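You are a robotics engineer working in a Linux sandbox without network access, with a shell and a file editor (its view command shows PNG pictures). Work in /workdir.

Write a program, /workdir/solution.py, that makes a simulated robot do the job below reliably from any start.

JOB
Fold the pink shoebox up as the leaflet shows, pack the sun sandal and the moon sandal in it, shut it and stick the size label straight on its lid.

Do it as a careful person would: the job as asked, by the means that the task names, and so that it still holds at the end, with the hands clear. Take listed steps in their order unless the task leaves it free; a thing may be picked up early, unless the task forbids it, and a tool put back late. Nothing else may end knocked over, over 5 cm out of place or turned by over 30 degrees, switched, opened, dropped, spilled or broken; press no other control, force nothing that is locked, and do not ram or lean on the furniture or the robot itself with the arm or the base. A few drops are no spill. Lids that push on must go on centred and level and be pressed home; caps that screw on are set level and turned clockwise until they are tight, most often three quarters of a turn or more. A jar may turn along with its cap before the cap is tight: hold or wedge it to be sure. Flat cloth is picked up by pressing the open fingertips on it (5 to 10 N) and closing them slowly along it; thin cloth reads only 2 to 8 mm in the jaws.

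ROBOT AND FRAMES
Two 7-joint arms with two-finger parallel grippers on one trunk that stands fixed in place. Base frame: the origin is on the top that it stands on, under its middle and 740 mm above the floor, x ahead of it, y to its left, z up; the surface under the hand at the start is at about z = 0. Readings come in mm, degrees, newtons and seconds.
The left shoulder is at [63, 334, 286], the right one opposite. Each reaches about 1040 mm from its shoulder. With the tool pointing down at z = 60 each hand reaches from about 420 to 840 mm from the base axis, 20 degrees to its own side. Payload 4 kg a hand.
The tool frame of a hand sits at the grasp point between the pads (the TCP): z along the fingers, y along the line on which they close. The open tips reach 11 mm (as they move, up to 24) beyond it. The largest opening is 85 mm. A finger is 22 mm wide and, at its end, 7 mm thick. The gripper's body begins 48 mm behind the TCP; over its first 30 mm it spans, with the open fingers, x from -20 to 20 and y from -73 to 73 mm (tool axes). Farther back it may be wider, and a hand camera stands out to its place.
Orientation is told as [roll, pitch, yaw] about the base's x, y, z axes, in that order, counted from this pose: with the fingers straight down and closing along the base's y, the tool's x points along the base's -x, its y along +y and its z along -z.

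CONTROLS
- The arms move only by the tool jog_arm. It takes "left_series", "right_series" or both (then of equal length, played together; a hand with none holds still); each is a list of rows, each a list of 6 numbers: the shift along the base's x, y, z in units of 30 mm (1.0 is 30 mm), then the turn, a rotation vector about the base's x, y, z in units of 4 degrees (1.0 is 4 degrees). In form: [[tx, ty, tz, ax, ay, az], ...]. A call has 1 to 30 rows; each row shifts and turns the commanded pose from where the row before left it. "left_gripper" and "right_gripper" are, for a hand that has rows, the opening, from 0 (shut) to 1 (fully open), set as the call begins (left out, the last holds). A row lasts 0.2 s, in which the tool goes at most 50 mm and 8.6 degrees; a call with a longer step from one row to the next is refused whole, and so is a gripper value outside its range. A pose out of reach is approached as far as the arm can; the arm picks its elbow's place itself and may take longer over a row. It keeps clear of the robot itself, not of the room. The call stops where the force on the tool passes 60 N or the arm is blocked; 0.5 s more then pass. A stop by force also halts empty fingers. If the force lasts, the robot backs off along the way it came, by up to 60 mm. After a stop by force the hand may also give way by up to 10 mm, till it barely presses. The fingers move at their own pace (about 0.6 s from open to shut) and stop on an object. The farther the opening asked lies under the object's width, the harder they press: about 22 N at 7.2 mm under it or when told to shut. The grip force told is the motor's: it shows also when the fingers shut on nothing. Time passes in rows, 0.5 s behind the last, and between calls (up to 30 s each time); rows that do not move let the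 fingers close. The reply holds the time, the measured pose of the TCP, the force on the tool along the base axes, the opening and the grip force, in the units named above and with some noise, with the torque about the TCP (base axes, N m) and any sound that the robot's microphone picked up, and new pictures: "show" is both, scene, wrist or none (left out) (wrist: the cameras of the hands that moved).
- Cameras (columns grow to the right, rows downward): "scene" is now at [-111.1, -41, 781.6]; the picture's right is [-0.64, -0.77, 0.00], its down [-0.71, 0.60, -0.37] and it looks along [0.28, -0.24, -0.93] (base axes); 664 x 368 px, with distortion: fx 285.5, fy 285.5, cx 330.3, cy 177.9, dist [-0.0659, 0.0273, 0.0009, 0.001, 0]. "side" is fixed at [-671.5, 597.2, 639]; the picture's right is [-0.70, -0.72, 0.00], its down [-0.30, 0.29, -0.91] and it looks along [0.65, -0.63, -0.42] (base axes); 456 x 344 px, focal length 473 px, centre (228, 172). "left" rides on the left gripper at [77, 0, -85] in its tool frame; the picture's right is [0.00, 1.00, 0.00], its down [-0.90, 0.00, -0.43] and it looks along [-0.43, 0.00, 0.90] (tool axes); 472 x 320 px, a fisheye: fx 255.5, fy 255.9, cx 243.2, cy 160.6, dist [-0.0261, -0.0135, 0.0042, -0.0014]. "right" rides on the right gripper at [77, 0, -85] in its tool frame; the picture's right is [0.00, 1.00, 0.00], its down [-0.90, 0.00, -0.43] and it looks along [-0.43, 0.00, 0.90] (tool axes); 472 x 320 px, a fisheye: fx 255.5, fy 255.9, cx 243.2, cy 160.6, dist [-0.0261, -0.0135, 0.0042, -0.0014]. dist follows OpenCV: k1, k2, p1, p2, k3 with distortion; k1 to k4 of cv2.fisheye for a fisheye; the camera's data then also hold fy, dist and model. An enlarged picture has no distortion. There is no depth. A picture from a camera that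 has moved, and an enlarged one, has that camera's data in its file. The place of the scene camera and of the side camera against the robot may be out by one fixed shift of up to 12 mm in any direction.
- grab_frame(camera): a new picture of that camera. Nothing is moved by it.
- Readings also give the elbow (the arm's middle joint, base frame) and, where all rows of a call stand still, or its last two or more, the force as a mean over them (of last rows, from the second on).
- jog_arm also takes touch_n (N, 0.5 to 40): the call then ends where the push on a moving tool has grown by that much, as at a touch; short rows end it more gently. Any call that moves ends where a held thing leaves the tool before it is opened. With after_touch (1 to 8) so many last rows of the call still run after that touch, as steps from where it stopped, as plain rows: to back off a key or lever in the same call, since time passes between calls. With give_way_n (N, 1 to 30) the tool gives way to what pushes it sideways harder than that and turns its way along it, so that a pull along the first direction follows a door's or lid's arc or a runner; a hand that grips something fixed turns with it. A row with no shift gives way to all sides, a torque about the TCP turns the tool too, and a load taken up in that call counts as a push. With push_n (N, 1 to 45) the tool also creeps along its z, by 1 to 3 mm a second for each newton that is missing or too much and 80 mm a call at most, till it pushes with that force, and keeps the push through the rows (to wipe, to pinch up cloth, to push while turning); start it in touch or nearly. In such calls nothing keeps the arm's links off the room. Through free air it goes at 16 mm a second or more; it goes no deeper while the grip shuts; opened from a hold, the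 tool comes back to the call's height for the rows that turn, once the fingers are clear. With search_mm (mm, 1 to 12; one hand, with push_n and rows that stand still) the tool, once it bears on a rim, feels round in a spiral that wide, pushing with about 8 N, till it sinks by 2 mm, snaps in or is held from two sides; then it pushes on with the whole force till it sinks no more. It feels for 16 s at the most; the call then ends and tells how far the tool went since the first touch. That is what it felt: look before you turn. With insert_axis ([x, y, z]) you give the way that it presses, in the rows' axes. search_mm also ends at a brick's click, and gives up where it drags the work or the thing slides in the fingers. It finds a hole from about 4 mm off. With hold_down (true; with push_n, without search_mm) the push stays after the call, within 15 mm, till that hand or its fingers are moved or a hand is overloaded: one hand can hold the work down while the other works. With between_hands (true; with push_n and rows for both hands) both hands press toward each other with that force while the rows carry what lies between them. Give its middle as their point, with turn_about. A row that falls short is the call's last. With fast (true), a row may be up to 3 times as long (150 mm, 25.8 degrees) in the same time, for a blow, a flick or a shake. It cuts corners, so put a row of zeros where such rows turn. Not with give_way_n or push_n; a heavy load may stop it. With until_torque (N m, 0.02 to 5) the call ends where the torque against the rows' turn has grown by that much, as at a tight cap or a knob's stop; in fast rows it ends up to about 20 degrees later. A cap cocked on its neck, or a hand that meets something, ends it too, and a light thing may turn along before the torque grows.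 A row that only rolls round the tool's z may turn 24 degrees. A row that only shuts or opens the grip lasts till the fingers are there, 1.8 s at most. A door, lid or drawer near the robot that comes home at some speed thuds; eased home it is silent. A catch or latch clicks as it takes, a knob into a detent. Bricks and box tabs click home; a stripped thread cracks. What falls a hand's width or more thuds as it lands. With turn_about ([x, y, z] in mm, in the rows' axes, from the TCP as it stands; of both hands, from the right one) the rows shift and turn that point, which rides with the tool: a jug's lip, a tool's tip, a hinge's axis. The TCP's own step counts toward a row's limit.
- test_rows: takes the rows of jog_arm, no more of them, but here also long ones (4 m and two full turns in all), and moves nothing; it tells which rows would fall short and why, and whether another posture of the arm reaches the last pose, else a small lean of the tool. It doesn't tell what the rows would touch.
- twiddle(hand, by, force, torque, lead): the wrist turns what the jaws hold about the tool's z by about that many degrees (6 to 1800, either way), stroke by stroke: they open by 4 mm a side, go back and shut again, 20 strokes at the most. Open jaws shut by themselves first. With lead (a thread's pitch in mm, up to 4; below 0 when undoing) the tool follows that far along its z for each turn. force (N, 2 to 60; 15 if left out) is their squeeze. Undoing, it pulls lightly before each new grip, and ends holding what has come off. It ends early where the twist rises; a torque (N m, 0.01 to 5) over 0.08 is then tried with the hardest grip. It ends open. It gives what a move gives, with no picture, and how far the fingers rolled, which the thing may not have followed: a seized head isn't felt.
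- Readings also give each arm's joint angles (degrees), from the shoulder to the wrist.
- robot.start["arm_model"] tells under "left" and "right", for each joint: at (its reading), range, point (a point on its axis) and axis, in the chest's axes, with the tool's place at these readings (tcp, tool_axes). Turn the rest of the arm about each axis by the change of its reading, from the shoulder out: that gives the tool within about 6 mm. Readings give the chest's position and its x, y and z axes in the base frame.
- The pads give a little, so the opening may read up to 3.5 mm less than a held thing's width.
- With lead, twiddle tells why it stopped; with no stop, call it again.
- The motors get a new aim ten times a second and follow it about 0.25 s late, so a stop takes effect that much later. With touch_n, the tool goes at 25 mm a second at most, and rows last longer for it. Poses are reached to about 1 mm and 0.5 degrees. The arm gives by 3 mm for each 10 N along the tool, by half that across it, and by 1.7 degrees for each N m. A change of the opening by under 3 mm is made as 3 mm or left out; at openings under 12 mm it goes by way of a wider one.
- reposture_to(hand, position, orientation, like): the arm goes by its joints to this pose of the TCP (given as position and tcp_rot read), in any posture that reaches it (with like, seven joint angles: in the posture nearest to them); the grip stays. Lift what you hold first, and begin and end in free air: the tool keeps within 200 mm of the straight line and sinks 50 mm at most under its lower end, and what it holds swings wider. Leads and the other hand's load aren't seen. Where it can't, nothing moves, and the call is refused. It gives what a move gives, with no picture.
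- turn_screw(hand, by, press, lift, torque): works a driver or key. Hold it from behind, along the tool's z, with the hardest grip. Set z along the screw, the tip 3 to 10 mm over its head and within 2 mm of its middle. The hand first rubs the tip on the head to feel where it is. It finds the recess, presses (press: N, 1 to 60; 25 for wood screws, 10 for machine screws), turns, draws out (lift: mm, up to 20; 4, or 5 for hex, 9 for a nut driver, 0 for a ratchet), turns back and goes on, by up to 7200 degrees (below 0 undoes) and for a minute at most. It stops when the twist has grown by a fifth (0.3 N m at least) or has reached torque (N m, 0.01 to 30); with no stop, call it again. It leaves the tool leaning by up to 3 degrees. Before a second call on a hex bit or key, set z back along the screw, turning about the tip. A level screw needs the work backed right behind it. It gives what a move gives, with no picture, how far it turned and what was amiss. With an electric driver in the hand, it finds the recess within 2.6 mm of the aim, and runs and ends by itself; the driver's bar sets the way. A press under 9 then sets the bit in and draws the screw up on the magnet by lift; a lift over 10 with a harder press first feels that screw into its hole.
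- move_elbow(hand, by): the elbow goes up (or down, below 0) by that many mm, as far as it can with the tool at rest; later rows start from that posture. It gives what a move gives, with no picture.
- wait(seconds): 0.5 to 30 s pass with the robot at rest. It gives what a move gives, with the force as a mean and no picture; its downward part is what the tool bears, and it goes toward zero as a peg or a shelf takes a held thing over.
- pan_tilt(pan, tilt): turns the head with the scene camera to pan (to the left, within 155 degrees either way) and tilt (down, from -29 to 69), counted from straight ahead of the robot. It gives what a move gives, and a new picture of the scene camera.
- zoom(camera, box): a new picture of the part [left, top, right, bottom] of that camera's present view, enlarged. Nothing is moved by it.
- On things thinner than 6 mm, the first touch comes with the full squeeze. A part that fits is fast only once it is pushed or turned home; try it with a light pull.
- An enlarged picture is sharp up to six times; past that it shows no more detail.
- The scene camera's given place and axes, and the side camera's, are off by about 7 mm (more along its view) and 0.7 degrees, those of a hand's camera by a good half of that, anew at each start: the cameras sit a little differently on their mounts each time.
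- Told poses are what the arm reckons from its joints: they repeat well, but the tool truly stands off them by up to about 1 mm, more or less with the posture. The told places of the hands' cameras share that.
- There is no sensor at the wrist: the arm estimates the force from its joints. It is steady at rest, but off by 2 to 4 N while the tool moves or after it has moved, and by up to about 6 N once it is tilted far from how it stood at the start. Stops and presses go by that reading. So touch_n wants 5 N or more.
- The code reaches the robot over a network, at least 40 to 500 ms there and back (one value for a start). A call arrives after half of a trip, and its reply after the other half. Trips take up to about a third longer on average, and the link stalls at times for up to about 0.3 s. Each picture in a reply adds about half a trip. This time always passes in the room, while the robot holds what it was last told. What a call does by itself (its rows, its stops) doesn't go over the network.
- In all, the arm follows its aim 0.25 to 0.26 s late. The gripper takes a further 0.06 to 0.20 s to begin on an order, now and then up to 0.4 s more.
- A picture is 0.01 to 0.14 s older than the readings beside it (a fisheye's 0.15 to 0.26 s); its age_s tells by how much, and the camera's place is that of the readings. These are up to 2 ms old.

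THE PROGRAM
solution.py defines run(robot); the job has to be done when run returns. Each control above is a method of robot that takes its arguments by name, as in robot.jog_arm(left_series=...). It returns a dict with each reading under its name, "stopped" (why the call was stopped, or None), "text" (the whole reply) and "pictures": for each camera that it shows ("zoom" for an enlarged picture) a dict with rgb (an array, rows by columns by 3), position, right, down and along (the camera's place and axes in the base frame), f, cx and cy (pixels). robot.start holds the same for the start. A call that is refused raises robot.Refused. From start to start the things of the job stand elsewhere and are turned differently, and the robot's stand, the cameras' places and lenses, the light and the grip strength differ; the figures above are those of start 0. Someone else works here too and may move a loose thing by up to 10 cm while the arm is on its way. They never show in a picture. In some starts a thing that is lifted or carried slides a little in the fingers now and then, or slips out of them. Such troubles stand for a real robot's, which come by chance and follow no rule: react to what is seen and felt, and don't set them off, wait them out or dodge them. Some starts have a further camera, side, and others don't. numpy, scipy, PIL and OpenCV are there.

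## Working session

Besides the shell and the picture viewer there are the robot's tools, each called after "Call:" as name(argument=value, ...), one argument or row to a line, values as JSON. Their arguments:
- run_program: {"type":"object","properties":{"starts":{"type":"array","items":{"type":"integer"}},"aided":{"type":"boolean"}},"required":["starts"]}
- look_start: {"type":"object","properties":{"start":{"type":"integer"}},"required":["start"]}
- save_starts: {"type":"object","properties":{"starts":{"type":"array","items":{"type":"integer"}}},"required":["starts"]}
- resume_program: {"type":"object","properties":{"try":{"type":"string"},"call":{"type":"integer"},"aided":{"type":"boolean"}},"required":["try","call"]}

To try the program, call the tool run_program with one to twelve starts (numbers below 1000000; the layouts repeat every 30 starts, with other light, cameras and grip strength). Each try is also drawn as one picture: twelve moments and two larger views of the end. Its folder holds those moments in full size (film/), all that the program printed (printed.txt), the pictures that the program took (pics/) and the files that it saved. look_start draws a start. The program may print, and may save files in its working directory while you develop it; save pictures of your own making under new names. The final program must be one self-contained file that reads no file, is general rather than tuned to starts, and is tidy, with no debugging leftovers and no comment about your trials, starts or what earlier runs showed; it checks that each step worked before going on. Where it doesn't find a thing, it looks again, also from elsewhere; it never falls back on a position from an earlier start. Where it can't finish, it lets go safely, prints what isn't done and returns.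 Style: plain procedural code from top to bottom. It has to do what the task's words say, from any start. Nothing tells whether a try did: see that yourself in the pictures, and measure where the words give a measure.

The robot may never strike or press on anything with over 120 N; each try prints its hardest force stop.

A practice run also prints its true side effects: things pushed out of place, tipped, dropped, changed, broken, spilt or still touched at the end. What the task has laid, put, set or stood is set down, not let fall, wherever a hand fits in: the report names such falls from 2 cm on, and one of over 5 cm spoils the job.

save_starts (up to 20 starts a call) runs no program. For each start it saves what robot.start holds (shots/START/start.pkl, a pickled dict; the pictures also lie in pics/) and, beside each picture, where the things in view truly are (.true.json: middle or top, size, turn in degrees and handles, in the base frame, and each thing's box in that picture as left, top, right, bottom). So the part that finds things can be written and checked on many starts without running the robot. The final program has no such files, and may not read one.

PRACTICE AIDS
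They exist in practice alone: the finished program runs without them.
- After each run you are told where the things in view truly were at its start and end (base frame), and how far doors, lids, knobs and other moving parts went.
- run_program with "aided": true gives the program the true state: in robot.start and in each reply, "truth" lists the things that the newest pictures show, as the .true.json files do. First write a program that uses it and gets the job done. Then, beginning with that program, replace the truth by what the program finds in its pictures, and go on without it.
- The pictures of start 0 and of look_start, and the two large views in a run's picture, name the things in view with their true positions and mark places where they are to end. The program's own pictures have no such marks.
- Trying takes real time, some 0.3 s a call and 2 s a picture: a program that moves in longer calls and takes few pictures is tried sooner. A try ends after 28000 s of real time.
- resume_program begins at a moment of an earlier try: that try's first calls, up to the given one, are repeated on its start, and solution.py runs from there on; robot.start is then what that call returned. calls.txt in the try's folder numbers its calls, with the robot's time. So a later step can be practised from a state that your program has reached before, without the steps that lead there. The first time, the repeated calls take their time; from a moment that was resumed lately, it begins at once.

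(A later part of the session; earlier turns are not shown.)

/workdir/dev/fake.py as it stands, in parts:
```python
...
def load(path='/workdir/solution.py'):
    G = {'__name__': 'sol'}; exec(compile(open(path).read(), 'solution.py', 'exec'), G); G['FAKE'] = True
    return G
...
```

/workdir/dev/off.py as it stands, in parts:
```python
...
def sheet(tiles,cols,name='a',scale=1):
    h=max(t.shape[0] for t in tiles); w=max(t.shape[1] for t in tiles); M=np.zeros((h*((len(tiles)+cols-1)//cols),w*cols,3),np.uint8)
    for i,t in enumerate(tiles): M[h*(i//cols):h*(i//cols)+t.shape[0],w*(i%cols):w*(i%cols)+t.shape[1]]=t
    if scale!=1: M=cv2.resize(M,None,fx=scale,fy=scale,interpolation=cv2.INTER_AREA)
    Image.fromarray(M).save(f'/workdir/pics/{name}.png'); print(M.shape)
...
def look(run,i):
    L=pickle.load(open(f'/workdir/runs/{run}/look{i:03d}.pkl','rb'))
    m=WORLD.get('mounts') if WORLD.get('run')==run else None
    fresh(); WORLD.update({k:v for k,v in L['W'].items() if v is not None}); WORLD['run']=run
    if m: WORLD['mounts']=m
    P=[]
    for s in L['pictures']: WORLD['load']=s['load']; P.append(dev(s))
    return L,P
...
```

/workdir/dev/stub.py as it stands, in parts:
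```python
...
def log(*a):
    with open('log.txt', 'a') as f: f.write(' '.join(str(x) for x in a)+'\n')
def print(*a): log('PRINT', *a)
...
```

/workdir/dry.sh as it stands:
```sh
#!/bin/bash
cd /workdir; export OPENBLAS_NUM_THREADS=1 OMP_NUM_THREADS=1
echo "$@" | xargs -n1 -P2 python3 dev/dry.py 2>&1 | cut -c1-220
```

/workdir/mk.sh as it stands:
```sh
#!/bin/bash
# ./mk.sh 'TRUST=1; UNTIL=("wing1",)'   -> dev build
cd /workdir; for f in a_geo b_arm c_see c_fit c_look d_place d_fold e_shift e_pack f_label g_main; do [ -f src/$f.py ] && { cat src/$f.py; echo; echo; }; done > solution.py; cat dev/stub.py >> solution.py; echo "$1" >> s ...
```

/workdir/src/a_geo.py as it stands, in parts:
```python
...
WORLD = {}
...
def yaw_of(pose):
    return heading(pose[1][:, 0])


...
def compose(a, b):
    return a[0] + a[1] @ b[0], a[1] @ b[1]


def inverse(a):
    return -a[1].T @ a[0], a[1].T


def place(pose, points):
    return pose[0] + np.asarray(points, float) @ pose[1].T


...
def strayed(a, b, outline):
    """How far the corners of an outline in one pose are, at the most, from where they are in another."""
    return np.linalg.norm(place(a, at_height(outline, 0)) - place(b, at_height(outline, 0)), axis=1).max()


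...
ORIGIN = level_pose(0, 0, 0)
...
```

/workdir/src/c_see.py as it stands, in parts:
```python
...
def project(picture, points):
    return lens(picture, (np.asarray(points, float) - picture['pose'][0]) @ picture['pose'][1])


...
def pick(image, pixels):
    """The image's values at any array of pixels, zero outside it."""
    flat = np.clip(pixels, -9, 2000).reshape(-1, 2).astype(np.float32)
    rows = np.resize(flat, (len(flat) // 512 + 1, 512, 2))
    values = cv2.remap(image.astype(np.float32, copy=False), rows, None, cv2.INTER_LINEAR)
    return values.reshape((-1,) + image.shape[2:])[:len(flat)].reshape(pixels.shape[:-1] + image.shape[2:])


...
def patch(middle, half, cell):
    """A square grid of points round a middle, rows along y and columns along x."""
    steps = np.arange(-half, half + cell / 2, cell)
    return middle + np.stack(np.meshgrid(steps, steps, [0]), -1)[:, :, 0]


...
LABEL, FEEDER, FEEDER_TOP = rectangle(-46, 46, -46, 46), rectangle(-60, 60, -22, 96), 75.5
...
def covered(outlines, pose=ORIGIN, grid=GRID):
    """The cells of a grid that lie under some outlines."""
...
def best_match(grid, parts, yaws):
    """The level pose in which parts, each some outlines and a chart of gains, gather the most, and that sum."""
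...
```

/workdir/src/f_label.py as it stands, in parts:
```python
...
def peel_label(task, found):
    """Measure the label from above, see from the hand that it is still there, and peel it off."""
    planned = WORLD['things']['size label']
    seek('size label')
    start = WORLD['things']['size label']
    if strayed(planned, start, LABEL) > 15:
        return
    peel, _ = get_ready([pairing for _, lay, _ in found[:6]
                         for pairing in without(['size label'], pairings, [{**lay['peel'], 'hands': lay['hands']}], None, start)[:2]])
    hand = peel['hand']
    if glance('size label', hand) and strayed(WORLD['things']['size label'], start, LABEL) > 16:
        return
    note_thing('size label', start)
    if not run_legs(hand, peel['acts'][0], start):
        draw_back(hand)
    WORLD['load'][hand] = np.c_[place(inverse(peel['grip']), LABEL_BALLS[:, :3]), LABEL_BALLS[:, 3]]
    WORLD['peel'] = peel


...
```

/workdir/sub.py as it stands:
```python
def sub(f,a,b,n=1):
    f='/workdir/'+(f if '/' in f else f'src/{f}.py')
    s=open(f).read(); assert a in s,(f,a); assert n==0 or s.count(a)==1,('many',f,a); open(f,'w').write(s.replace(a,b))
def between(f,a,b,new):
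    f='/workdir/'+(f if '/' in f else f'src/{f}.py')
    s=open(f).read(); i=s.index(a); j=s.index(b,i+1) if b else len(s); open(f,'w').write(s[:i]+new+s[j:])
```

```bash
cd /workdir && cat runs/076_start36/log.txt | cut -c1-300
```

```text
== label #560 t1055 real1 cpu1
   find70 size label [530,-490,-70] ('true', '[531,-489,75,-70,0]') False
  ready 12 [('r', 18, 83, (1, -1, 20, 42)), ('l', 0, 0, None)]
   find71 size label [530,-488,-160] ('true', '[531,-489,75,-70,0]') False
== label #565 t1067 real19 cpu4
   find72 size label [530,-492,-70] ('true', '[531,-489,75,-70,0]') False
== label #567 t1072 real27 cpu6
   find73 size label [530,-492,-70] ('true', '[531,-489,75,-70,0]') False
  ready 12 [('r', 14, 83, (1, -1, 20, 42)), ('l', 0, 0, None)]
   find74 size label [530,-488,-160] ('true', '[531,-489,75,-70,0]') False
== label #571 t1079 real40 cpu8
Traceback (most recent call last):
  File "solution.py", line 2631, in run
    work(); clear_hands()
    ~~~~^^
  File "solution.py", line 2452, in work
    jobs[0]['do'](jobs[0]['task'], jobs[0]['ways'] and settle_box(jobs[0]['task'], jobs))
                                                       ~~~~~~~~~~^^^^^^^^^^^^^^^^^^^^^^^
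  File "solution.py", line 2594, in settle_box
    if k > MOST or nm(task) in UNTIL: raise KeyboardInterrupt('dev stop')
                                      ^^^^^^^^^^^^^^^^^^^^^^^^^^^^^^^^^^^
KeyboardInterrupt: dev stop
```

```bash
cd /workdir && cat > /tmp/e.py <<'EOF'
exec(open('sub.py').read())
sub('f_label', "strayed(WORLD['things']['size label'], start, LABEL) > 16:", "np.linalg.norm(WORLD['things']['size label'][0] - start[0]) > 14:")
EOF
python3 /tmp/e.py; ./mk.sh 'TRUST=2; MOST=3; PATIENCE=600; RESUME=("070_start36/at560",)'; sed -n 1,272p src/c_see.py
```

```text
# ---------------------------------------------------------------- pictures

MAST_BALLS = np.array([(0, 0, 25, 62), (40, 0, 95, 45), (-20, 0, 95, 45), (-80, 0, 95, 45)]
                      + [(-5 - 0.21 * z, 0, 100 + z, 32) for z in range(30, 640, 30)], float)


def lens(picture, local):
    """Pixels of points that are given along the camera's right, down and line of sight."""
    x, y, z = np.moveaxis(local, -1, 0)
    radius, k = np.hypot(x, y) + 1e-9, picture.get('dist')
    angle = np.arctan2(radius, z)
    if picture.get('model') == 'fisheye':
        near = np.minimum(angle, 1.3) ** 2
        scale = angle * (1 + near * (k[0] + near * (k[1] + near * (k[2] + near * k[3])))) / radius
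        x, y = x * scale, y * scale
    else:
        scale = np.tan(np.minimum(angle, 1.1)) / radius
        x, y = x * scale, y * scale
        if k is not None:
            r2 = x * x + y * y
            scale = 1 + r2 * (k[0] + r2 * (k[1] + r2 * k[4]))
            x, y = (x * scale + 2 * k[2] * x * y + k[3] * (r2 + 2 * x * x),
                    y * scale + k[2] * (r2 + 2 * y * y) + 2 * k[3] * x * y)
    return np.stack([picture['f'] * x + picture['cx'], picture.get('fy', picture['f']) * y + picture['cy']], -1)


def project(picture, points):
    return lens(picture, (np.asarray(points, float) - picture['pose'][0]) @ picture['pose'][1])


def rays(picture, pixels):
    """The directions in which these pixels look."""
    matrix = np.array([(picture['f'], 0, picture['cx']), (0, picture.get('fy', picture['f']), picture['cy']), (0, 0, 1)])
    flat = np.asarray(pixels, float).reshape(-1, 1, 2)
    undistort = cv2.fisheye.undistortPoints if picture.get('model') == 'fisheye' else cv2.undistortPoints
    flat = undistort(flat, matrix, np.array(picture.get('dist', [0] * 4), float))[:, 0]
    local = at_height(flat, 1)
    return ((local / np.linalg.norm(local, axis=1)[:, None]) @ picture['pose'][1].T).reshape(np.shape(pixels)[:-1] + (3,))


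def pick(image, pixels):
    """The image's values at any array of pixels, zero outside it."""
    flat = np.clip(pixels, -9, 2000).reshape(-1, 2).astype(np.float32)
    rows = np.resize(flat, (len(flat) // 512 + 1, 512, 2))
    values = cv2.remap(image.astype(np.float32, copy=False), rows, None, cv2.INTER_LINEAR)
    return values.reshape((-1,) + image.shape[2:])[:len(flat)].reshape(pixels.shape[:-1] + image.shape[2:])


def hidden_parts(picture):
    """Which pixels look past the robot itself, and which look toward the leaflet."""
    height, width = picture['rgb'].shape[:2]
    sights = rays(picture, np.stack(np.meshgrid(np.arange(1.5, width, 4), np.arange(1.5, height, 4)), -1))
    balls = [arm_balls(hand, reading(hand, 'joint angles'), float(reading(hand, 'opening'))) for hand in HANDS]
    centres = np.vstack([centres for centres, _ in balls] + [MAST_BALLS[:, :3]]) - picture['pose'][0]
    radii = np.concatenate([1.2 * radii + 2 for _, radii in balls] + [MAST_BALLS[:, 3]])
    squares = np.sum(centres ** 2, 1) - radii ** 2
    clear = np.all(sights @ centres[squares > 0].T < np.sqrt(squares[squares > 0]), -1)
    clear &= sights @ picture['pose'][1][:, 2] > 0.55
    printed = np.zeros_like(clear)
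    for face in WORLD['poster']:
        corners = face - picture['pose'][0]
        printed |= np.abs(np.sign(sights @ np.cross(corners, np.roll(corners, -1, 0)).T).sum(-1)) == 4
    return [cv2.resize(np.float32(mask), (width, height)) > 0.9 for mask in (clear, printed)]


def along_edges(corners, count):
    """Points at even steps along each edge of a polygon."""
    shares = np.arange(count)[:, None] / count
    return (corners[:, None] + shares * (np.roll(corners, -1, 0) - corners)[:, None]).reshape(-1, corners.shape[1])


def developed(picture, camera):
    """A picture with its camera's pose and what its pixels show by their colour."""
    axes = np.c_[picture['right'], picture['down'], picture['along']]
    picture = {**picture, 'camera': camera, 'told': (np.array(picture['position'], float), axes)}
    picture['pose'] = mounted(picture, WORLD['mounts'][camera])
    smooth = cv2.GaussianBlur(picture['rgb'].astype(np.float32), (0, 0), 0.7) + 4
    red, blue = np.log(smooth[..., 0] / smooth[..., 1]), np.log(smooth[..., 2] / smooth[..., 1])
    light, (clear, printed) = smooth.mean(-1), hidden_parts(picture)
    cool = cv2.GaussianBlur(blue - red, (0, 0), 1)
    bluish = clear & (cool > 0.08) & (light > 60) & (blue > 0)
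    if camera not in WORLD['tints'] and bluish.mean() > 0.08:
        WORLD['tints'][camera] = np.median(red[bluish]) + 0.1, np.median(blue[bluish]) - 0.09
    tint = WORLD['tints'].get(camera, (0, 0))
    red, blue, cool = red - tint[0], blue - tint[1], cool + tint[0] - tint[1]
    table = clear & (cool > 0.11) & (blue > 0.03) & (light > 45)
    usual = np.median(light[table]) if table.mean() > 0.02 else 125
    plain = clear & ~printed
    grey = plain & (np.abs(red) < 0.15) & (np.abs(blue) < 0.15)
    picture.update(clear=clear, printed=printed, light=light, rosy=np.clip(red, -0.1, 0.4), shade=np.log(light),
                   table=table & (light > 0.7 * usual) & (light < 1.45 * usual),
                   pink=(red > np.interp(smooth[..., 0], (240, 256), (0.15, 0.07))) & (red < 0.6) & (blue > -0.09) & (light > 45),
                   red=plain & (red > 0.56) & (blue > -0.22) & (light > 25),
                   yellow=clear & (red < 0.45) & (blue < -0.25 - red),
                   white=grey & (light > 1.3 * usual), dark=grey & (light < 0.82 * usual))
    mark_card(picture, red, (cool > 0.13) & (blue > 0.035) & (light > 50))
    return picture


def mark_card(picture, red, blue):
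    """Note how much each pixel speaks for or against card, and where an edge of the card would show."""
    pink, clear = picture['pink'], picture['clear']
    usual = np.median(picture['light'][pink & clear]) if (pink & clear).any() else 200
    pink = np.uint8(pink & (clear | (red > 0.22) & (picture['light'] > 0.5 * usual)))
    labels, _ = ndimage.label(cv2.morphologyEx(pink, cv2.MORPH_OPEN, np.ones((3, 3))))
    real = np.bincount(labels.ravel(), ~picture['printed'].ravel()) > 0.3 * np.bincount(labels.ravel()) + 30
    pink = real[labels] & (labels > 0)
    sandal = cv2.dilate(np.uint8(picture['red'] & (red > 0.65) | picture['yellow']), np.ones((7, 7)))
    unknown = cv2.morphologyEx(np.uint8(~pink & ~blue & (~clear | picture['pink'])), cv2.MORPH_OPEN, np.ones((5, 5))) | sandal
    picture['card'] = np.where(unknown, 0, np.where(pink, 1, np.where(blue, -1, -0.4)))
    picture['sharp'] = np.float32(cv2.dilate(unknown, np.ones((7, 7)), borderType=cv2.BORDER_CONSTANT, borderValue=1) == 0)


def mounted(picture, mount):
    """The camera's pose if it sits on its mount by this shift and turn off the told one."""
    return compose(picture['told'], (mount[:3], Rotation.from_rotvec(np.radians(mount[3:])).as_matrix()))


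# ---------------------------------------------------------------- the room

def patch(middle, half, cell):
    """A square grid of points round a middle, rows along y and columns along x."""
    steps = np.arange(-half, half + cell / 2, cell)
    return middle + np.stack(np.meshgrid(steps, steps, [0]), -1)[:, :, 0]


CELL = 5.0
GRID = patch(vec(150, 0, 0), 1350, CELL)
SANDALS = ('sun sandal', 'moon sandal')
SANDAL = np.array([(s * x, s * y) for s in (1, -1) for x, y in
                   ((63, 6), (55, 16), (30, 22), (-30, 22), (-55, 16), (-63, 6))], float)
LABEL, FEEDER, FEEDER_TOP = rectangle(-46, 46, -46, 46), rectangle(-60, 60, -22, 96), 75.5


def cell_of(points, grid=GRID):
    """Where points lie in a chart, as column and row."""
    return (np.asarray(points)[..., :2] - grid[0, 0, :2]) / (grid[0, 1, 0] - grid[0, 0, 0])


def chart(pictures, names, grid=GRID):
    """For each name and each point of a grid, the share of the pictures seeing the point that show this there."""
    sums = 0
    for picture in pictures:
        pixels, sharpness = project(picture, grid), picture['f'] ** 2 / np.sum((grid - picture['pose'][0]) ** 2, -1)
        sums += sharpness * np.array([pick(picture[name] * picture['clear'], pixels) for name in ('clear',) + names])
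    return sums[1:] / np.maximum(sums[0], 0.01)


def covered(outlines, pose=ORIGIN, grid=GRID):
    """The cells of a grid that lie under some outlines."""
    mask = np.zeros(grid.shape[:2], np.uint8)
    for outline in outlines:
        corners = cell_of(place(pose, at_height(outline, 0)), grid)
        cv2.fillPoly(mask, [np.round(16 * corners).astype(np.int32)], 1, shift=4)
    return mask > 0


def best_match(grid, parts, yaws):
    """The level pose in which parts, each some outlines and a chart of gains, gather the most, and that sum."""
    cell = grid[0, 1, 0] - grid[0, 0, 0]
    size = max(np.linalg.norm(outline, axis=1).max() for outlines, _ in parts for outline in outlines)
    stamp, best = patch(np.zeros(3), cell * np.ceil(size / cell), cell), (ORIGIN, -np.inf)
    for yaw in yaws:
        sums = sum(cv2.filter2D(np.float32(gains), -1, np.float32(covered(outlines, level_pose(0, 0, yaw), stamp)),
                                borderType=cv2.BORDER_CONSTANT) for outlines, gains in parts) * cell ** 2
        if sums.max() > best[1]:
            best = (grid.reshape(-1, 3)[np.argmax(sums)], turn(Z, yaw)), sums.max()
    return best


def disc(radius):
    return cv2.getStructuringElement(cv2.MORPH_ELLIPSE, (2 * int(radius / CELL) + 1,) * 2)


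def opened(mask, radius):
    return cv2.morphologyEx(mask.astype(np.uint8), cv2.MORPH_OPEN, disc(radius)) > 0


def grown(mask, radius):
    return cv2.dilate(mask.astype(np.uint8), disc(radius)) > 0


def best_stretch(places, gains):
    """The interval of places over which the gains add up to the most."""
    sums = np.r_[0, np.cumsum(np.bincount(((places - places.min()) / CELL).astype(int), gains))]
    end = np.argmax(sums - np.minimum.accumulate(sums))
    return places.min() + CELL * np.array([np.argmin(sums[:end + 1]), end])


def find_table(top, seen):
    """The table's middle, with x along its length, and its half length and half depth."""
    labels, _ = ndimage.label(opened(top, 15))
    cells = GRID[(np.bincount(labels.ravel()) > 1500)[labels] & (labels > 0)]
    if not len(cells):
        raise RuntimeError('the table is not to be seen')
    _, sizes, yaw = cv2.minAreaRect(cells[:, :2].astype(np.float32))
    axes = turn(Z, yaw + 90 * (sizes[0] < sizes[1]))
    local, gains = GRID @ axes, np.where(top, 1, -0.3 * seen)
    spans = [np.percentile(cells @ axes[:, 0], (0, 100)), None]
    for i in (1, 0, 1):
        inside = (local[..., 1 - i] > spans[1 - i][0]) & (local[..., 1 - i] < spans[1 - i][1])
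        spans[i] = best_stretch(local[inside, i], gains[inside])
    return (axes @ vec(*np.mean(spans, 1), 0), axes), *np.diff(spans)[:, 0] / 2


def map_room(pictures):
    """Find the table, the leaflet at its back, the walls round it and all else that lies on it."""
    seen, blue, pink, light = chart(pictures, ('clear', 'table', 'pink', 'light'))
    seen, top = seen > 0.5, (blue > 0.6 / len(pictures)) | opened(pink > 0.3, 65)
    table, length, depth = find_table(top, seen)
    outline = rectangle(-length, length, -depth, depth)
    gains = np.where(covered([outline], table) & ~top, seen, -1.0)
    foot = rectangle(-212, 212, -97, 97)
    leaflet, _ = best_match(GRID, [([foot], gains), ([rectangle(-212, 212, -170, -97)], top)],
                            yaw_of(table) + np.r_[-21:22:3, 159:202:3])
    hem = covered([rectangle(-200, 200, -135, -97)], leaflet)
    leaflet = compose(leaflet, level_pose(0, -38 * np.mean(seen[hem] & (blue + pink < 0.5)[hem]), 0))
    table = compose(table, level_pose(0, 0, 180 * (place(inverse(table), leaflet[0])[1] < 0)))
    solids = WORLD['solids']
    solids['leaflet'] = prism(compose(leaflet, (0 * X, np.c_[Y, Z, X])), [(-100, 0), (400, 0), (400, 275), (0, 275)], -225, 225)
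    WORLD['poster'] = [place(leaflet, [(-235, y, 0), (235, y, 0), (235, 0, 285), (-235, 0, 285)]) for y in (-100, 100)]
    solids['wall'] = prism(table, rectangle(-3000, 3000, depth, 3000), -700, 2000)
    solids['aisle'] = prism(table, rectangle(-3000, 3000, -3000, -depth - 450), -700, 2000)
    for end in (1, -1):
        beyond = light[seen & covered([rectangle(length + 40, length + 300, -depth + 50, depth) * (end, 1)], table)]
        low = len(beyond) > 500 and np.percentile(beyond, 15) < 0.6 * np.percentile(beyond, 90)
        solids['end', end] = prism(table, rectangle(length + 300 * low, 3000, -3000, 3000) * (end, 1), -700, 2000)
        solids['next table', end] = prism(table, rectangle(length, 3000, -depth, 3000) * (end, 1), -700, 90)
    WORLD['table'] = prism(table, outline, -1000, 1000)
    WORLD['bare'] = top | np.any([np.linalg.norm(GRID - foot * (1, 1, 0), axis=-1) < 110
                                  for foot in (vec(20, 0, 0), vec(-70, 0, 0), *SHOULDER.values())], 0)
    mark_bare(grown(covered([foot], leaflet), 15))


def mark_bare(cells):
    """Note cells as free of clutter, and for every cell how far off the nearest clutter is."""
    WORLD['bare'] |= cells
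    clutter = opened(covered([WORLD['table']['outline']], WORLD['table']['pose']) & ~WORLD['bare'], 15)
    WORLD['elbow room'] = CELL * np.minimum(cv2.distanceTransform(np.uint8(~clutter), cv2.DIST_L2, 5), 200)


def find_blank(pictures):
    grid = GRID[::2, ::2]
    seen, pink = chart(pictures, ('clear', 'pink'), grid)
    pose, area = best_match(grid, [([panel[3] for panel in PANELS.values()], 2 * pink - seen)], range(0, 360, 3))
    return pose if area > 40000 else None


def find_sandals(pictures, grid=GRID):
    """Up to two sandals in a grid: each one's pose and the area of yellow on it."""
    red, yellow, blue, pink = chart(pictures, ('red', 'yellow', 'table', 'pink'), grid + 14 * Z)
    gains, found = np.where(distance_to(WORLD['table'], grid) < 0, red + yellow - 0.5 * (blue + pink), 0), []
    for _ in SANDALS:
        pose, _ = best_match(grid, [([SANDAL], gains)], range(0, 180, 10))
        pose, area = best_match(grid, [([SANDAL], gains)], yaw_of(pose) + np.arange(-6, 7, 2))
        if area > 600:
            under = covered([SANDAL], pose, grid)
            found.append((pose, yellow[under].mean()))
            gains[under] = -0.5
    return found


def find_label(pictures, grid=GRID):
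    """The label on its feeder: a white square with the feeder's dark top behind it."""
    white, dark, blue = chart(pictures, ('white', 'dark', 'table'), grid + FEEDER_TOP * Z)
    white, dark = np.where(distance_to(WORLD['table'], grid) < 0, [white, dark], 0)
    parts = [([LABEL], 2 * white - blue), ([1.5 * LABEL], -white), ([rectangle(-58, 58, 48, 94)], dark - blue)]
    pose, _ = best_match(grid, parts, range(0, 360, 10))
    pose, _ = best_match(grid, parts, yaw_of(pose) + np.arange(-6, 7, 2))
    return shifted(pose, FEEDER_TOP * Z) if white[covered([LABEL], pose, grid)].mean() > 0.25 else None
```

Call:
resume_program(
  try="070_start36",
  call=560,
  aided=true,
)

```text
start 36: the program ran to its end; ended at 1178 s after 76 calls; force stops 0; side effects: none; picture: runs/077_start36/film.png
truly, at the start (base frame, mm): pink shoebox middle [267.0, -380.0, 1.0], turned -58.0 degrees; sun sandal middle [166.0, -23.0, 14.0], turned -90.0 degrees; pink shoebox inside top [271.0, -378.0, 2.0], turned -58.0 degrees; moon sandal middle [269.0, -95.0, 14.0], turned -52.0 degrees; size label middle [531.0, -489.0, 75.0], turned -70.0 degrees; leaflet middle [573.0, -82.0, 133.0], turned -49.0 degrees; pink shoebox left lid wing middle [370.0, -190.0, 1.0], turned to 0.0 degrees (shut 90.0, open 0.0); pink shoebox left back ear middle [285.0, -235.0, 1.0], turned to 0.0 degrees (shut 90.0, open 0.0); pink shoebox right inner wall middle [372.0, -544.0, 1.0], turned to 0.0 degrees (shut 90.0, open 0.0); pink shoebox tuck flap middle [501.0, -232.0, 1.0], turned to -0.0 degrees (shut 90.0, open 0.0); pink shoebox right wall top middle [352.0, -514.0, 1.0], turned to 0.0 degrees (shut 90.0, open 0.0); pink shoebox lid middle [425.0, -280.0, 1.0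], turned to -0.0 degrees (shut 90.0, open 0.0); label feeder middle [565.0, -477.0, 38.0], turned -70.0 degrees; pink shoebox right outer wall middle [333.0, -483.0, 1.0], turned to -0.0 degrees (shut 90.0, open 0.0); pink shoebox left inner wall middle [163.0, -215.0, 1.0], turned to 0.0 degrees (shut 90.0, open 0.0); pink shoebox left wall top middle [182.0, -246.0, 1.0], turned to 0.0 degrees (shut 90.0, open 0.0)
truly, at the end (base frame, mm): pink shoebox inside top [460.0, -334.0, 2.0], turned -67.0 degrees; size label middle [466.0, -349.0, 68.0], turned -67.0 degrees; pink shoebox right wall top middle [490.0, -415.0, 69.0], turned to 93.2 degrees (shut 90.0, open 0.0); pink shoebox lid middle [457.0, -335.0, 67.0], turned to 91.5 degrees (shut 90.0, open 0.0); pink shoebox right lid wing middle [487.0, -407.0, 41.0], turned to 95.7 degrees (shut 90.0, open 0.0); pink shoebox front wall middle [401.0, -359.0, 35.0], turned to 89.6 degrees (shut 90.0, open 0.0); pink shoebox tuck flap middle [403.0, -358.0, 34.0], turned to 88.1 degrees (shut 90.0, open 0.0); pink shoebox right inner wall middle [489.0, -413.0, 35.0], turned to 86.2 degrees (shut 90.0, open 0.0); pink shoebox right outer wall middle [491.0, -417.0, 35.0], turned to 89.6 degrees (shut 90.0, open 0.0); leaflet middle [578.0, -78.0, 133.0], turned -50.0 degrees; pink shoebox left wall top middle [424.0, -256.0, 69.0], turned to 90.2 degrees (shut 90.0, open 0.0); pink shoebox left lid wing middle [427.0, -265.0, 41.0], turned to 97.1 degrees (shut 90.0, open 0.0); label feeder middle [565.0, -477.0, 38.0], turned -70.0 degrees; pink shoebox left front ear middle [393.0, -269.0, 34.0], turned to 89.5 degrees (shut 90.0, open 0.0); pink shoebox back wall middle [512.0, -313.0, 35.0], turned to 90.5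 degrees (shut 90.0, open 0.0); pink shoebox left inner wall middle [425.0, -259.0, 36.0], turned to 89.2 degrees (shut 90.0, open 0.0)
truly, parts that move: pink shoebox left lid wing turns from 90 (shut) to 0 (open) degrees: 0 at the start, 0 to 97.1 on the way, 97.1 at the end; pink shoebox left back ear turns from 90 (shut) to 0 (open) degrees: 0 at the start, 0 to 0 on the way, 0 at the end; pink shoebox right inner wall turns from 90 (shut) to 0 (open) degrees: 0 at the start, 0 to 86.2 on the way, 86.2 at the end; pink shoebox tuck flap turns from 90 (shut) to 0 (open) degrees: -0 at the start, -0 to 88.4 on the way, 88.1 at the end; pink shoebox right wall top turns from 90 (shut) to 0 (open) degrees: 0 at the start, 0 to 93.3 on the way, 93.2 at the end; pink shoebox lid turns from 90 (shut) to 0 (open) degrees: -0 at the start, -0 to 91.5 on the way, 91.5 at the end; pink shoebox right outer wall turns from 90 (shut) to 0 (open) degrees: -0 at the start, -0 to 89.6 on the way, 89.6 at the end; pink shoebox left inner wall turns from 90 (shut) to 0 (open) degrees: 0 at the start, 0 to 89.2 on the way, 89.2 at the end
```

```bash
cd /workdir && cat runs/077_start36/log.txt | cut -c1-250
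```

```text
== label #560 t1055 real1 cpu1
   find70 size label [530,-492,-70] ('true', '[531,-489,75,-70,0]') False
  ready 12 [('r', 18, 83, (1, -1, 20, 42)), ('l', 0, 0, None)]
   find71 size label [530,-488,-160] ('true', '[531,-489,75,-70,0]') False
== label #570 t1077 real40 cpu3
  ready 9 [('r', 25, 29, ((1, -1, 20, 42), 35)), ('l', -5, 119, None)]
   look72 [456,-334,-67]  front=90 back=90 lid=91 tuck=88 fe+=90 o+=90 r+=93 i+=86 w+=96 fe-=90 o-=90 r-=90 i-=89 w-=97 | err [-0.5  1.1  0.2] 
   sheet73 (array([-2., -2.,  0.]), -2.0) ('true', array([-1.4, -0.9, -4. ]), -68.0, 48, -67)
  ready 6 [('r', 24, 29, ((1, -1, 20, 42), 35)), ('l', 7, 0, None)]
   label_holder (array([-7. , 26. , 68.6]), 180, 15, 0)
   look74 [456,-334,-67]   | err [ 1.7 -0.6 -0.1] 
== rub #594 t1114 real170 cpu5
   sheet75 (array([0., 5., 0.]), -16.0) ('true', array([-2.4,  2. ,  0.4]), -67.0, 2, -67)
  ready 14 [('r', 3, 52, (180, 0)), ('l', 8, 0, None)]
   look76 [456,-334,-67]   | err [ 2.4  0.4 -0.1] 
   look77 [456,-334,-67]   | err [ 2.5 -0.5 -0.1] 
DONE t1178 real303 cpu6
```

View /workdir/runs/077_start36/film.png

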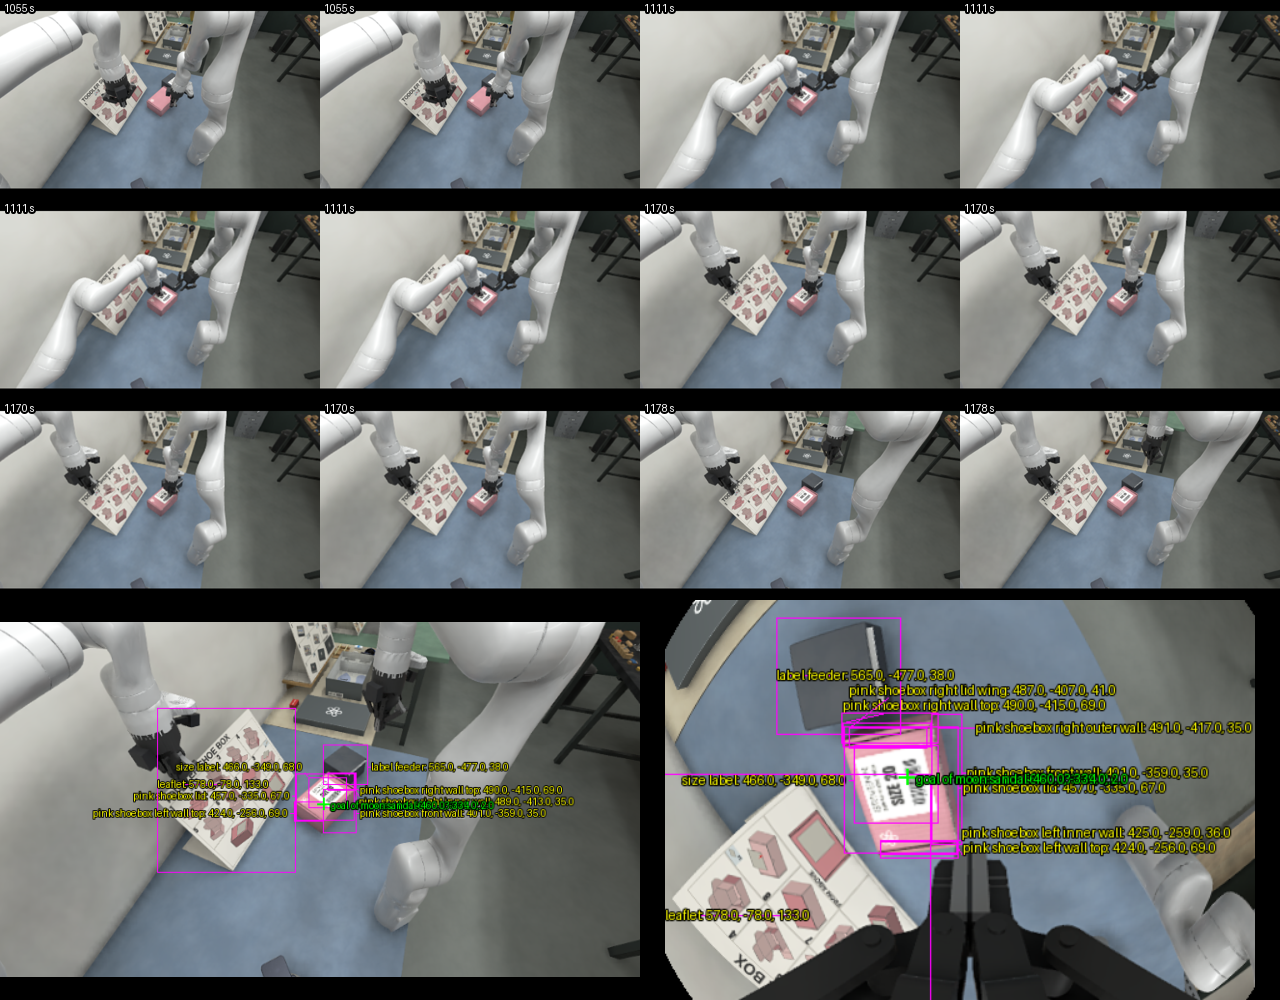

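```bash
cd /workdir && ls runs/077_start36/pics | grep png | tr '\n' ' '; python3 -c "
import pickle
from PIL import Image
d=pickle.load(open('runs/077_start36/look075.pkl','rb'))
Image.fromarray(d['pictures'][0]['rgb']).save('pics/a.png')"
```

```text
613_zoom.png 616_right.png 618_right.png 626_left.png 627_right.png 628_zoom.png 629_left.png 646_left.png 647_right.png 648_zoom.png 651_left.png 652_zoom.png 655_left.png 656_right.png 657_zoom.png 688_left.png 689_right.png 690_zoom.png 
```

View /workdir/pics/a.png

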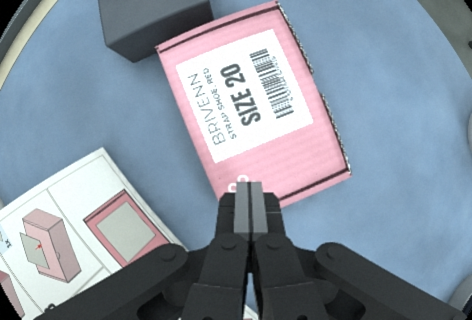

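```bash
cd /workdir && cat dev/off.py | head -50; cat dev/finds.py
```

```text
# offline helpers: exec(open('dev/off.py').read())
import pickle,sys,time,glob,json
from PIL import Image
for f_ in ('a_geo','b_arm','c_see'): exec(compile(open(f'/workdir/src/{f_}.py').read(),f_,'exec'))
np.set_printoptions(precision=1,suppress=True,linewidth=200)
def fresh():
    WORLD.clear(); WORLD.update(load={h: np.zeros((0, 4)) for h in HANDS}, solids={}, random=np.random.default_rng(0), folds={n: 0. for n in PANELS}, mounts={c:np.zeros(6) for c in ('scene',)+HANDS}, tints={}, clicks=0, poster=[], things={}, leeway=5)
def cam_of(s): return s['kind'].split()[-1] if s['kind'].split()[-1] in HANDS else 'scene'
def dev(s):
    WORLD['reading']=s['reading']; return developed(s,cam_of(s))
def data(n): return pickle.load(open(f'/workdir/data/{n}.pkl','rb'))
def tpose(t,z=0): return level_pose(*t['centre'][:2],t['yaw'],z)
def sheet(tiles,cols,name='a',scale=1):
    h=max(t.shape[0] for t in tiles); w=max(t.shape[1] for t in tiles); M=np.zeros((h*((len(tiles)+cols-1)//cols),w*cols,3),np.uint8)
    for i,t in enumerate(tiles): M[h*(i//cols):h*(i//cols)+t.shape[0],w*(i%cols):w*(i%cols)+t.shape[1]]=t
    if scale!=1: M=cv2.resize(M,None,fx=scale,fy=scale,interpolation=cv2.INTER_AREA)
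    Image.fromarray(M).save(f'/workdir/pics/{name}.png'); print(M.shape)
for f_ in ('c_fit','c_look','d_place','d_fold','e_shift','e_pack','f_label','g_main'): exec(compile(open(f'/workdir/src/{f_}.py').read(),f_,'exec'))
def room_of(n):
    fresh(); S=data(n); T=S[-1]['truth']; P=[dev(s) for s in S if not s['kind'].startswith('zoom')]
    map_room(P); WORLD['box']=tpose(T['pink shoebox'])
    b=covered([p[3] for p in PANELS.values()],WORLD['box'])
    for k in SANDALS: b|=covered([SANDAL],compose(tpose(T[k]),level_pose(0,0,90)))
    b=grown(b,25)
    for p in P: b|=chart([p],('table',))[0]>.9
    mark_bare(b); WORLD['label']=tpose(T['size label'],FEEDER_TOP); WORLD['reading']=S[0]['reading']
    return T
JOBS=[(tuck_lift_job,),(back_wall_job,),(front_wall_job,),(ear_job,'front',1),(ear_job,'back',1),(ear_job,'front',-1),(ear_job,'back',-1),(side_crease_job,1),(side_roll_job,1),(side_crease_job,-1),(side_roll_job,-1),(wing_job,1),(wing_job,-1),(raise_lid_job,),(tuck_in_job,),(press_lid_job,)]

def look(run,i):
    L=pickle.load(open(f'/workdir/runs/{run}/look{i:03d}.pkl','rb'))
    m=WORLD.get('mounts') if WORLD.get('run')==run else None
    fresh(); WORLD.update({k:v for k,v in L['W'].items() if v is not None}); WORLD['run']=run
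    if m: WORLD['mounts']=m
    P=[]
    for s in L['pictures']: WORLD['load']=s['load']; P.append(dev(s))
    return L,P
def overlay(p,box,folds,col=(0,255,0),im=None):
    im=p['rgb'].copy() if im is None else im
    for n,pose in panel_poses(folds,box).items():
        pts=place(pose,at_height(along_edges(PANELS[n][3],6),CARD/2)); ok=(pts-p['pose'][0])@p['pose'][1][:,2]>10
        for q in project(p,pts[ok]): cv2.circle(im,tuple(np.clip(q,-9,2000).round().astype(int).tolist()),0,col,-1)
    return im
def draw_map(extra=()):
    im=np.zeros(GRID.shape[:2]+(3,),np.uint8); im[distance_to(WORLD['table'],GRID)<0]=(70,100,150); im[WORLD['elbow room']==0]=(160,100,40)
    for k,s in WORLD['solids'].items(): im[distance_to(s,GRID+20*Z)<0]=(200,0,0) if k in SANDALS else (120,120,120)
    im[covered([place(p,at_height(PANELS[n][3],0))[:,:2] for n,p in panel_poses(WORLD['folds'],WORLD['box']).items()])]=(255,170,190)
    im[beside_posts(GRID+30*Z)<0]=255
    return im[::-1,::-1].transpose(1,0,2)[50:-70,50:-50].copy()
def restore(name):
# python3 dev/finds.py RUN id...  : pictures of find records with masks
exec(open('dev/off.py').read())
tiles=[]
for a in sys.argv[1:]:
    if not a.isdigit(): run=a; continue
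    L,P=look(run,int(a))
    for p in P[:1]:
        im=p['rgb'].copy(); name=L['name']
        g=patch(L['grid']*(1,1,0),170,2); pose=find(name,[p],g); t=L['T'].get(name)
        print(a,name,pose and (pose[0],round(yaw_of(pose))),t and (t['centre'],t['yaw']), name in SANDALS and [(q[0],round(y,3)) for q,y in find_sandals([p],g)])
        if pose: cv2.polylines(im,[project(p,place(pose,at_height(along_edges(LABEL,4) if name=='size label' else SANDAL,0 if name=='size label' else 14))).round().astype(np.int32)],True,(0,255,0))
        m=(p['rgb']*0.4).astype(np.uint8)
        for k,c in (('table',(0,0,160)),('red',(255,0,0)),('yellow',(255,255,0)),('white',(255,255,255)),('dark',(0,120,0))): m[p[k]]=c
        m[~p['clear']]//=3
        tiles+=[im,m]
sheet(tiles,4)
```

```bash
cd /workdir && cat > /tmp/s.py <<'EOF'
exec(open('dev/off.py').read())
import subprocess,re
out=subprocess.run("grep -o 'sheet[0-9]* ' runs/0[4-9]*/log.txt",shell=True,capture_output=True,text=True).stdout
old=find_sheet
def new(picture, frame):
    grid = patch(np.zeros(3), 85, 1)
    light, rosy = (pick(picture[name], project(picture, place(frame, grid))) for name in ('light', 'rosy'))
    within = covered([LABEL], ORIGIN, grid)
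    paper = np.percentile(light[within], 85)
    bright = light > 0.85 * paper
    white = bright & (rosy < min(0.1, np.percentile(rosy[within & (light >= paper)], 50) + 0.05))
    white = cv2.morphologyEx(np.float32(white), cv2.MORPH_CLOSE, np.ones((17, 17)))
    parts = [([LABEL], 2 * white), ([1.15 * LABEL], -white)]
    pose, _ = best_match(grid, parts, range(-30, 31, 3))
    pose, area = best_match(grid, parts, yaw_of(pose) + np.arange(-2, 2.1, 0.5))
    ink = np.mean(light[covered([0.85 * LABEL], pose, grid)] < 0.7 * paper)
    return compose(frame, pose) if area > 4800 and ink > 0.08 else None
for run,i in re.findall(r'runs/(\S+)/log.txt:sheet(\d+)',out):
    try: L,P=look(run,int(i))
    except Exception as e: continue
    f=L['frame']; t=L['T'].get('size label')
    def sh(p): return p and (place(inverse(f),p[0])[:2].round().tolist(), round(yaw_of(compose(inverse(f),p))))
    print(run,i,sh(old(P[0],f)),sh(new(P[0],f)),t and (place(inverse(f),t['centre']),t['tilt']))
EOF
python3 /tmp/s.py
```

```text
061_start1 63 ([-1.0, -15.0], -4) ([-1.0, -15.0], -4) (array([-0.6, -5.9, -9.3]), 41)
061_start1 64 ([-1.0, -11.0], -2) ([-1.0, -11.0], -4) (array([ -0.6,  -6.6, -11.6]), 22)
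061_start5 63 ([-1.0, -8.0], -6) ([-1.0, -8.0], -8) (array([-1.3, -0.9, -9.1]), 41)
061_start5 64 ([-1.0, -5.0], -4) ([-1.0, -4.0], -5) (array([ -1.4,  -1.8, -11.7]), 23)
062_start32 76 ([-5.0, -1.0], -2) ([-4.0, 0.0], -2) (array([-5.3,  0.3, -2.5]), 48)
062_start32 78 ([-4.0, -1.0], -1) ([-4.0, -2.0], -1) (array([-1.5, -0.9,  0.4]), 2)
071_start36 72 ([-4.0, -9.0], -6) ([-4.0, -9.0], -6) (array([ -1.8, -10.8,  -8. ]), 43)
071_start36 74 ([2.0, 8.0], 4) ([1.0, 8.0], 4) (array([-0.3,  8.7,  0.4]), 3)
072_start79 94 None None (array([-489.4,  168.1,   85.4]), 0)
072_start79 95 None None (array([-489.4,  168.1,   85.4]), 0)
072_start79 97 None None (array([-489.9,  190.4,    6.4]), 0)
072_start79 98 None None (array([-489.9,  190.4,    6.4]), 0)
072_start79 104 ([-4.0, 5.0], 4) ([-4.0, 5.0], 4) (array([-1.2,  1.8, -2.3]), 47)
072_start79 106 ([1.0, 0.0], 5) ([0.0, 0.0], 2) (array([-1.7,  3.5, 10.4]), 10)
073_start34 73 ([-4.0, 4.0], -2) ([-4.0, 4.0], -2) (array([-0.7,  0.9, -5.6]), 43)
073_start34 75 ([-1.0, 0.0], -2) ([-1.0, -1.0], -2) (array([1. , 0.3, 0.4]), 2)
073_start82 112 ([-5.0, 1.0], 1) ([-5.0, 1.0], 1) (array([ 0.7, -2.8, -4.4]), 66)
073_start82 114 ([-28.0, -30.0], -24) ([-27.0, -30.0], -24) (array([ -6.5, -26.3,  40.4]), 41)
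074_start36 73 ([0.0, -7.0], -7) ([0.0, -8.0], -7) (array([  1.6, -10.2,  -7.6]), 43)
075_start36 74 ([-1.0, -1.0], -2) ([-1.0, -1.0], -4) (array([ 0.7, -3.1, -8.4]), 43)
077_start36 73 ([-2.0, -2.0], -2) ([-2.0, -2.0], -2) (array([-1.4, -0.9, -4. ]), 48)
077_start36 75 ([0.0, 5.0], -16) ([0.0, 5.0], -16) (array([-2.4,  2. ,  0.4]), 2)
```

```bash
cd /workdir && cat > /tmp/s2.py <<'EOF'
exec(open('dev/off.py').read())
L,P=look('077_start36',75); picture=P[0]; frame=L['frame']
grid = patch(np.zeros(3), 85, 1)
light, rosy,rgb = (pick(picture[name], project(picture, place(frame, grid))) for name in ('light', 'rosy','rgb'))
np.set_printoptions(precision=2)
print(rgb[85,::12].astype(int).tolist()); print(rosy[85,::12]); print(light[85,::12])
paper = np.percentile(light[covered([LABEL], ORIGIN, grid)], 85); print(paper)
w=(light > 0.85 * paper) & (rosy < 0.1)
c=cv2.morphologyEx(np.float32(w), cv2.MORPH_CLOSE, np.ones((17, 17)))
sheet([np.uint8(rgb),np.uint8(np.dstack([w]*3)*255),np.uint8(np.dstack([c]*3)*255)],3)
EOF
python3 /tmp/s2.py
```

```text
[[251, 198, 216], [255, 204, 220], [249, 196, 212], [249, 218, 230], [254, 254, 254], [145, 155, 158], [104, 112, 115], [158, 168, 171], [161, 171, 174], [95, 104, 106], [254, 254, 255], [248, 197, 212], [240, 190, 206], [194, 161, 175], [43, 45, 51]]
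[0.33 0.33 0.34 0.23 0.1  0.04 0.03 0.05 0.04 0.02 0.1  0.33 0.34 0.29 0.05]
[227.26 229.92 223.71 238.08 258.48 153.14 121.12 182.56 165.83 118.14 258.77 223.28 214.95 173.18  53.42]
258.7403
(171, 513, 3)
```

View /workdir/pics/a.png

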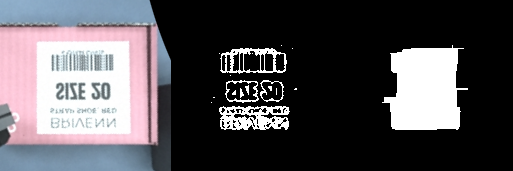

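```bash
cd /workdir && sed -i 's/min(0.1, np.percentile(rosy\[within & (light >= paper)\], 50) + 0.05)/min(0.1, np.median(rosy[within \& (light >= paper)])) + 0.07/' /tmp/s.py && python3 /tmp/s.py | cut -c1-120 && cat > /tmp/e.py <<'EOF'
exec(open('sub.py').read())
sub('c_see','''    paper = np.percentile(light[covered([LABEL], ORIGIN, grid)], 85)
    white = cv2.morphologyEx(np.float32((light > 0.85 * paper) & (rosy < 0.1)), cv2.MORPH_CLOSE, np.ones((17, 17)))
''','''    within = covered([LABEL], ORIGIN, grid)
    paper = np.percentile(light[within], 85)
    tinge = min(0.1, np.median(rosy[within & (light >= paper)]))
    white = cv2.morphologyEx(np.float32((light > 0.85 * paper) & (rosy < tinge + 0.07)), cv2.MORPH_CLOSE, np.ones((17, 17)))
''')
EOF
python3 /tmp/e.py; ./dry.sh 22 7 16 4 | grep -i -E "label|rub|^[0-9]+ |fail|done|Error" | cut -c1-200
```

```text
061_start1 63 ([-1.0, -15.0], -4) ([-1.0, -15.0], -4) (array([-0.6, -5.9, -9.3]), 41)
061_start1 64 ([-1.0, -11.0], -2) ([-1.0, -11.0], -2) (array([ -0.6,  -6.6, -11.6]), 22)
061_start5 63 ([-1.0, -8.0], -6) ([-1.0, -8.0], -6) (array([-1.3, -0.9, -9.1]), 41)
061_start5 64 ([-1.0, -5.0], -4) ([-1.0, -4.0], -5) (array([ -1.4,  -1.8, -11.7]), 23)
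062_start32 76 ([-5.0, -1.0], -2) ([-5.0, -1.0], -2) (array([-5.3,  0.3, -2.5]), 48)
062_start32 78 ([-4.0, -1.0], -1) ([-4.0, -1.0], -1) (array([-1.5, -0.9,  0.4]), 2)
071_start36 72 ([-4.0, -9.0], -6) ([-4.0, -9.0], -6) (array([ -1.8, -10.8,  -8. ]), 43)
071_start36 74 ([2.0, 8.0], 4) ([2.0, 8.0], 4) (array([-0.3,  8.7,  0.4]), 3)
072_start79 94 None None (array([-489.4,  168.1,   85.4]), 0)
072_start79 95 None None (array([-489.4,  168.1,   85.4]), 0)
072_start79 97 None None (array([-489.9,  190.4,    6.4]), 0)
072_start79 98 None None (array([-489.9,  190.4,    6.4]), 0)
072_start79 104 ([-4.0, 5.0], 4) ([-4.0, 5.0], 4) (array([-1.2,  1.8, -2.3]), 47)
072_start79 106 ([1.0, 0.0], 5) ([1.0, 0.0], 5) (array([-1.7,  3.5, 10.4]), 10)
073_start34 73 ([-4.0, 4.0], -2) ([-4.0, 4.0], -2) (array([-0.7,  0.9, -5.6]), 43)
073_start34 75 ([-1.0, 0.0], -2) ([-1.0, 0.0], -2) (array([1. , 0.3, 0.4]), 2)
073_start82 112 ([-5.0, 1.0], 1) ([-5.0, 1.0], 2) (array([ 0.7, -2.8, -4.4]), 66)
073_start82 114 ([-28.0, -30.0], -24) ([-28.0, -30.0], -24) (array([ -6.5, -26.3,  40.4]), 41)
074_start36 73 ([0.0, -7.0], -7) ([0.0, -8.0], -6) (array([  1.6, -10.2,  -7.6]), 43)
075_start36 74 ([-1.0, -1.0], -2) ([-1.0, -1.0], -2) (array([ 0.7, -3.1, -8.4]), 43)
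077_start36 73 ([-2.0, -2.0], -2) ([-4.0, -0.0], -1) (array([-1.4, -0.9, -4. ]), 48)
077_start36 75 ([0.0, 5.0], -16) ([-2.0, 2.0], -1) (array([-2.4,  2. ,  0.4]), 2)
7 ok F P P D D D 29 33 47 F S 11 26 27 11 35 18 F S 33 26 F 50 14 F S 40 14 14 F S 24 40 7 42 F 66 H! 7 t964 cpu119
22 ok F P P D D D 49 F 35 F S S 61 F S 48 23 F S 29 F S S S 18 F S 35 F S S 61 F S 48 54 43 14 F S 32 41 39 F S 5 18 6 F U 59 F 90 H 8 t1199 cpu153
16 ok F P P D D D D 36 36 F 69 F S 11 F S 22 38 38 31 F S 51 38 55 57 17 54 58 18 F S 11 8 7 37 46 H 7 t1000 cpu112
4 ok F P P D D D 77 37 F S 43 F S 13 11 F S S! D S! D 23 28 F S 56 F 64 F S 44 48 58 9 31 36 12 46 F 36 9 42 49 H 14 t1071 cpu132
```

```bash
cd /workdir && ./mk.sh 'TRUST=2; MOST=3; PATIENCE=600; UNTIL=("rub",); RESUME=("070_start36/at560",); label_holder=lambda lay: {"hand": OTHER[lay["hand"]]}'
```

```text
(no output)
```

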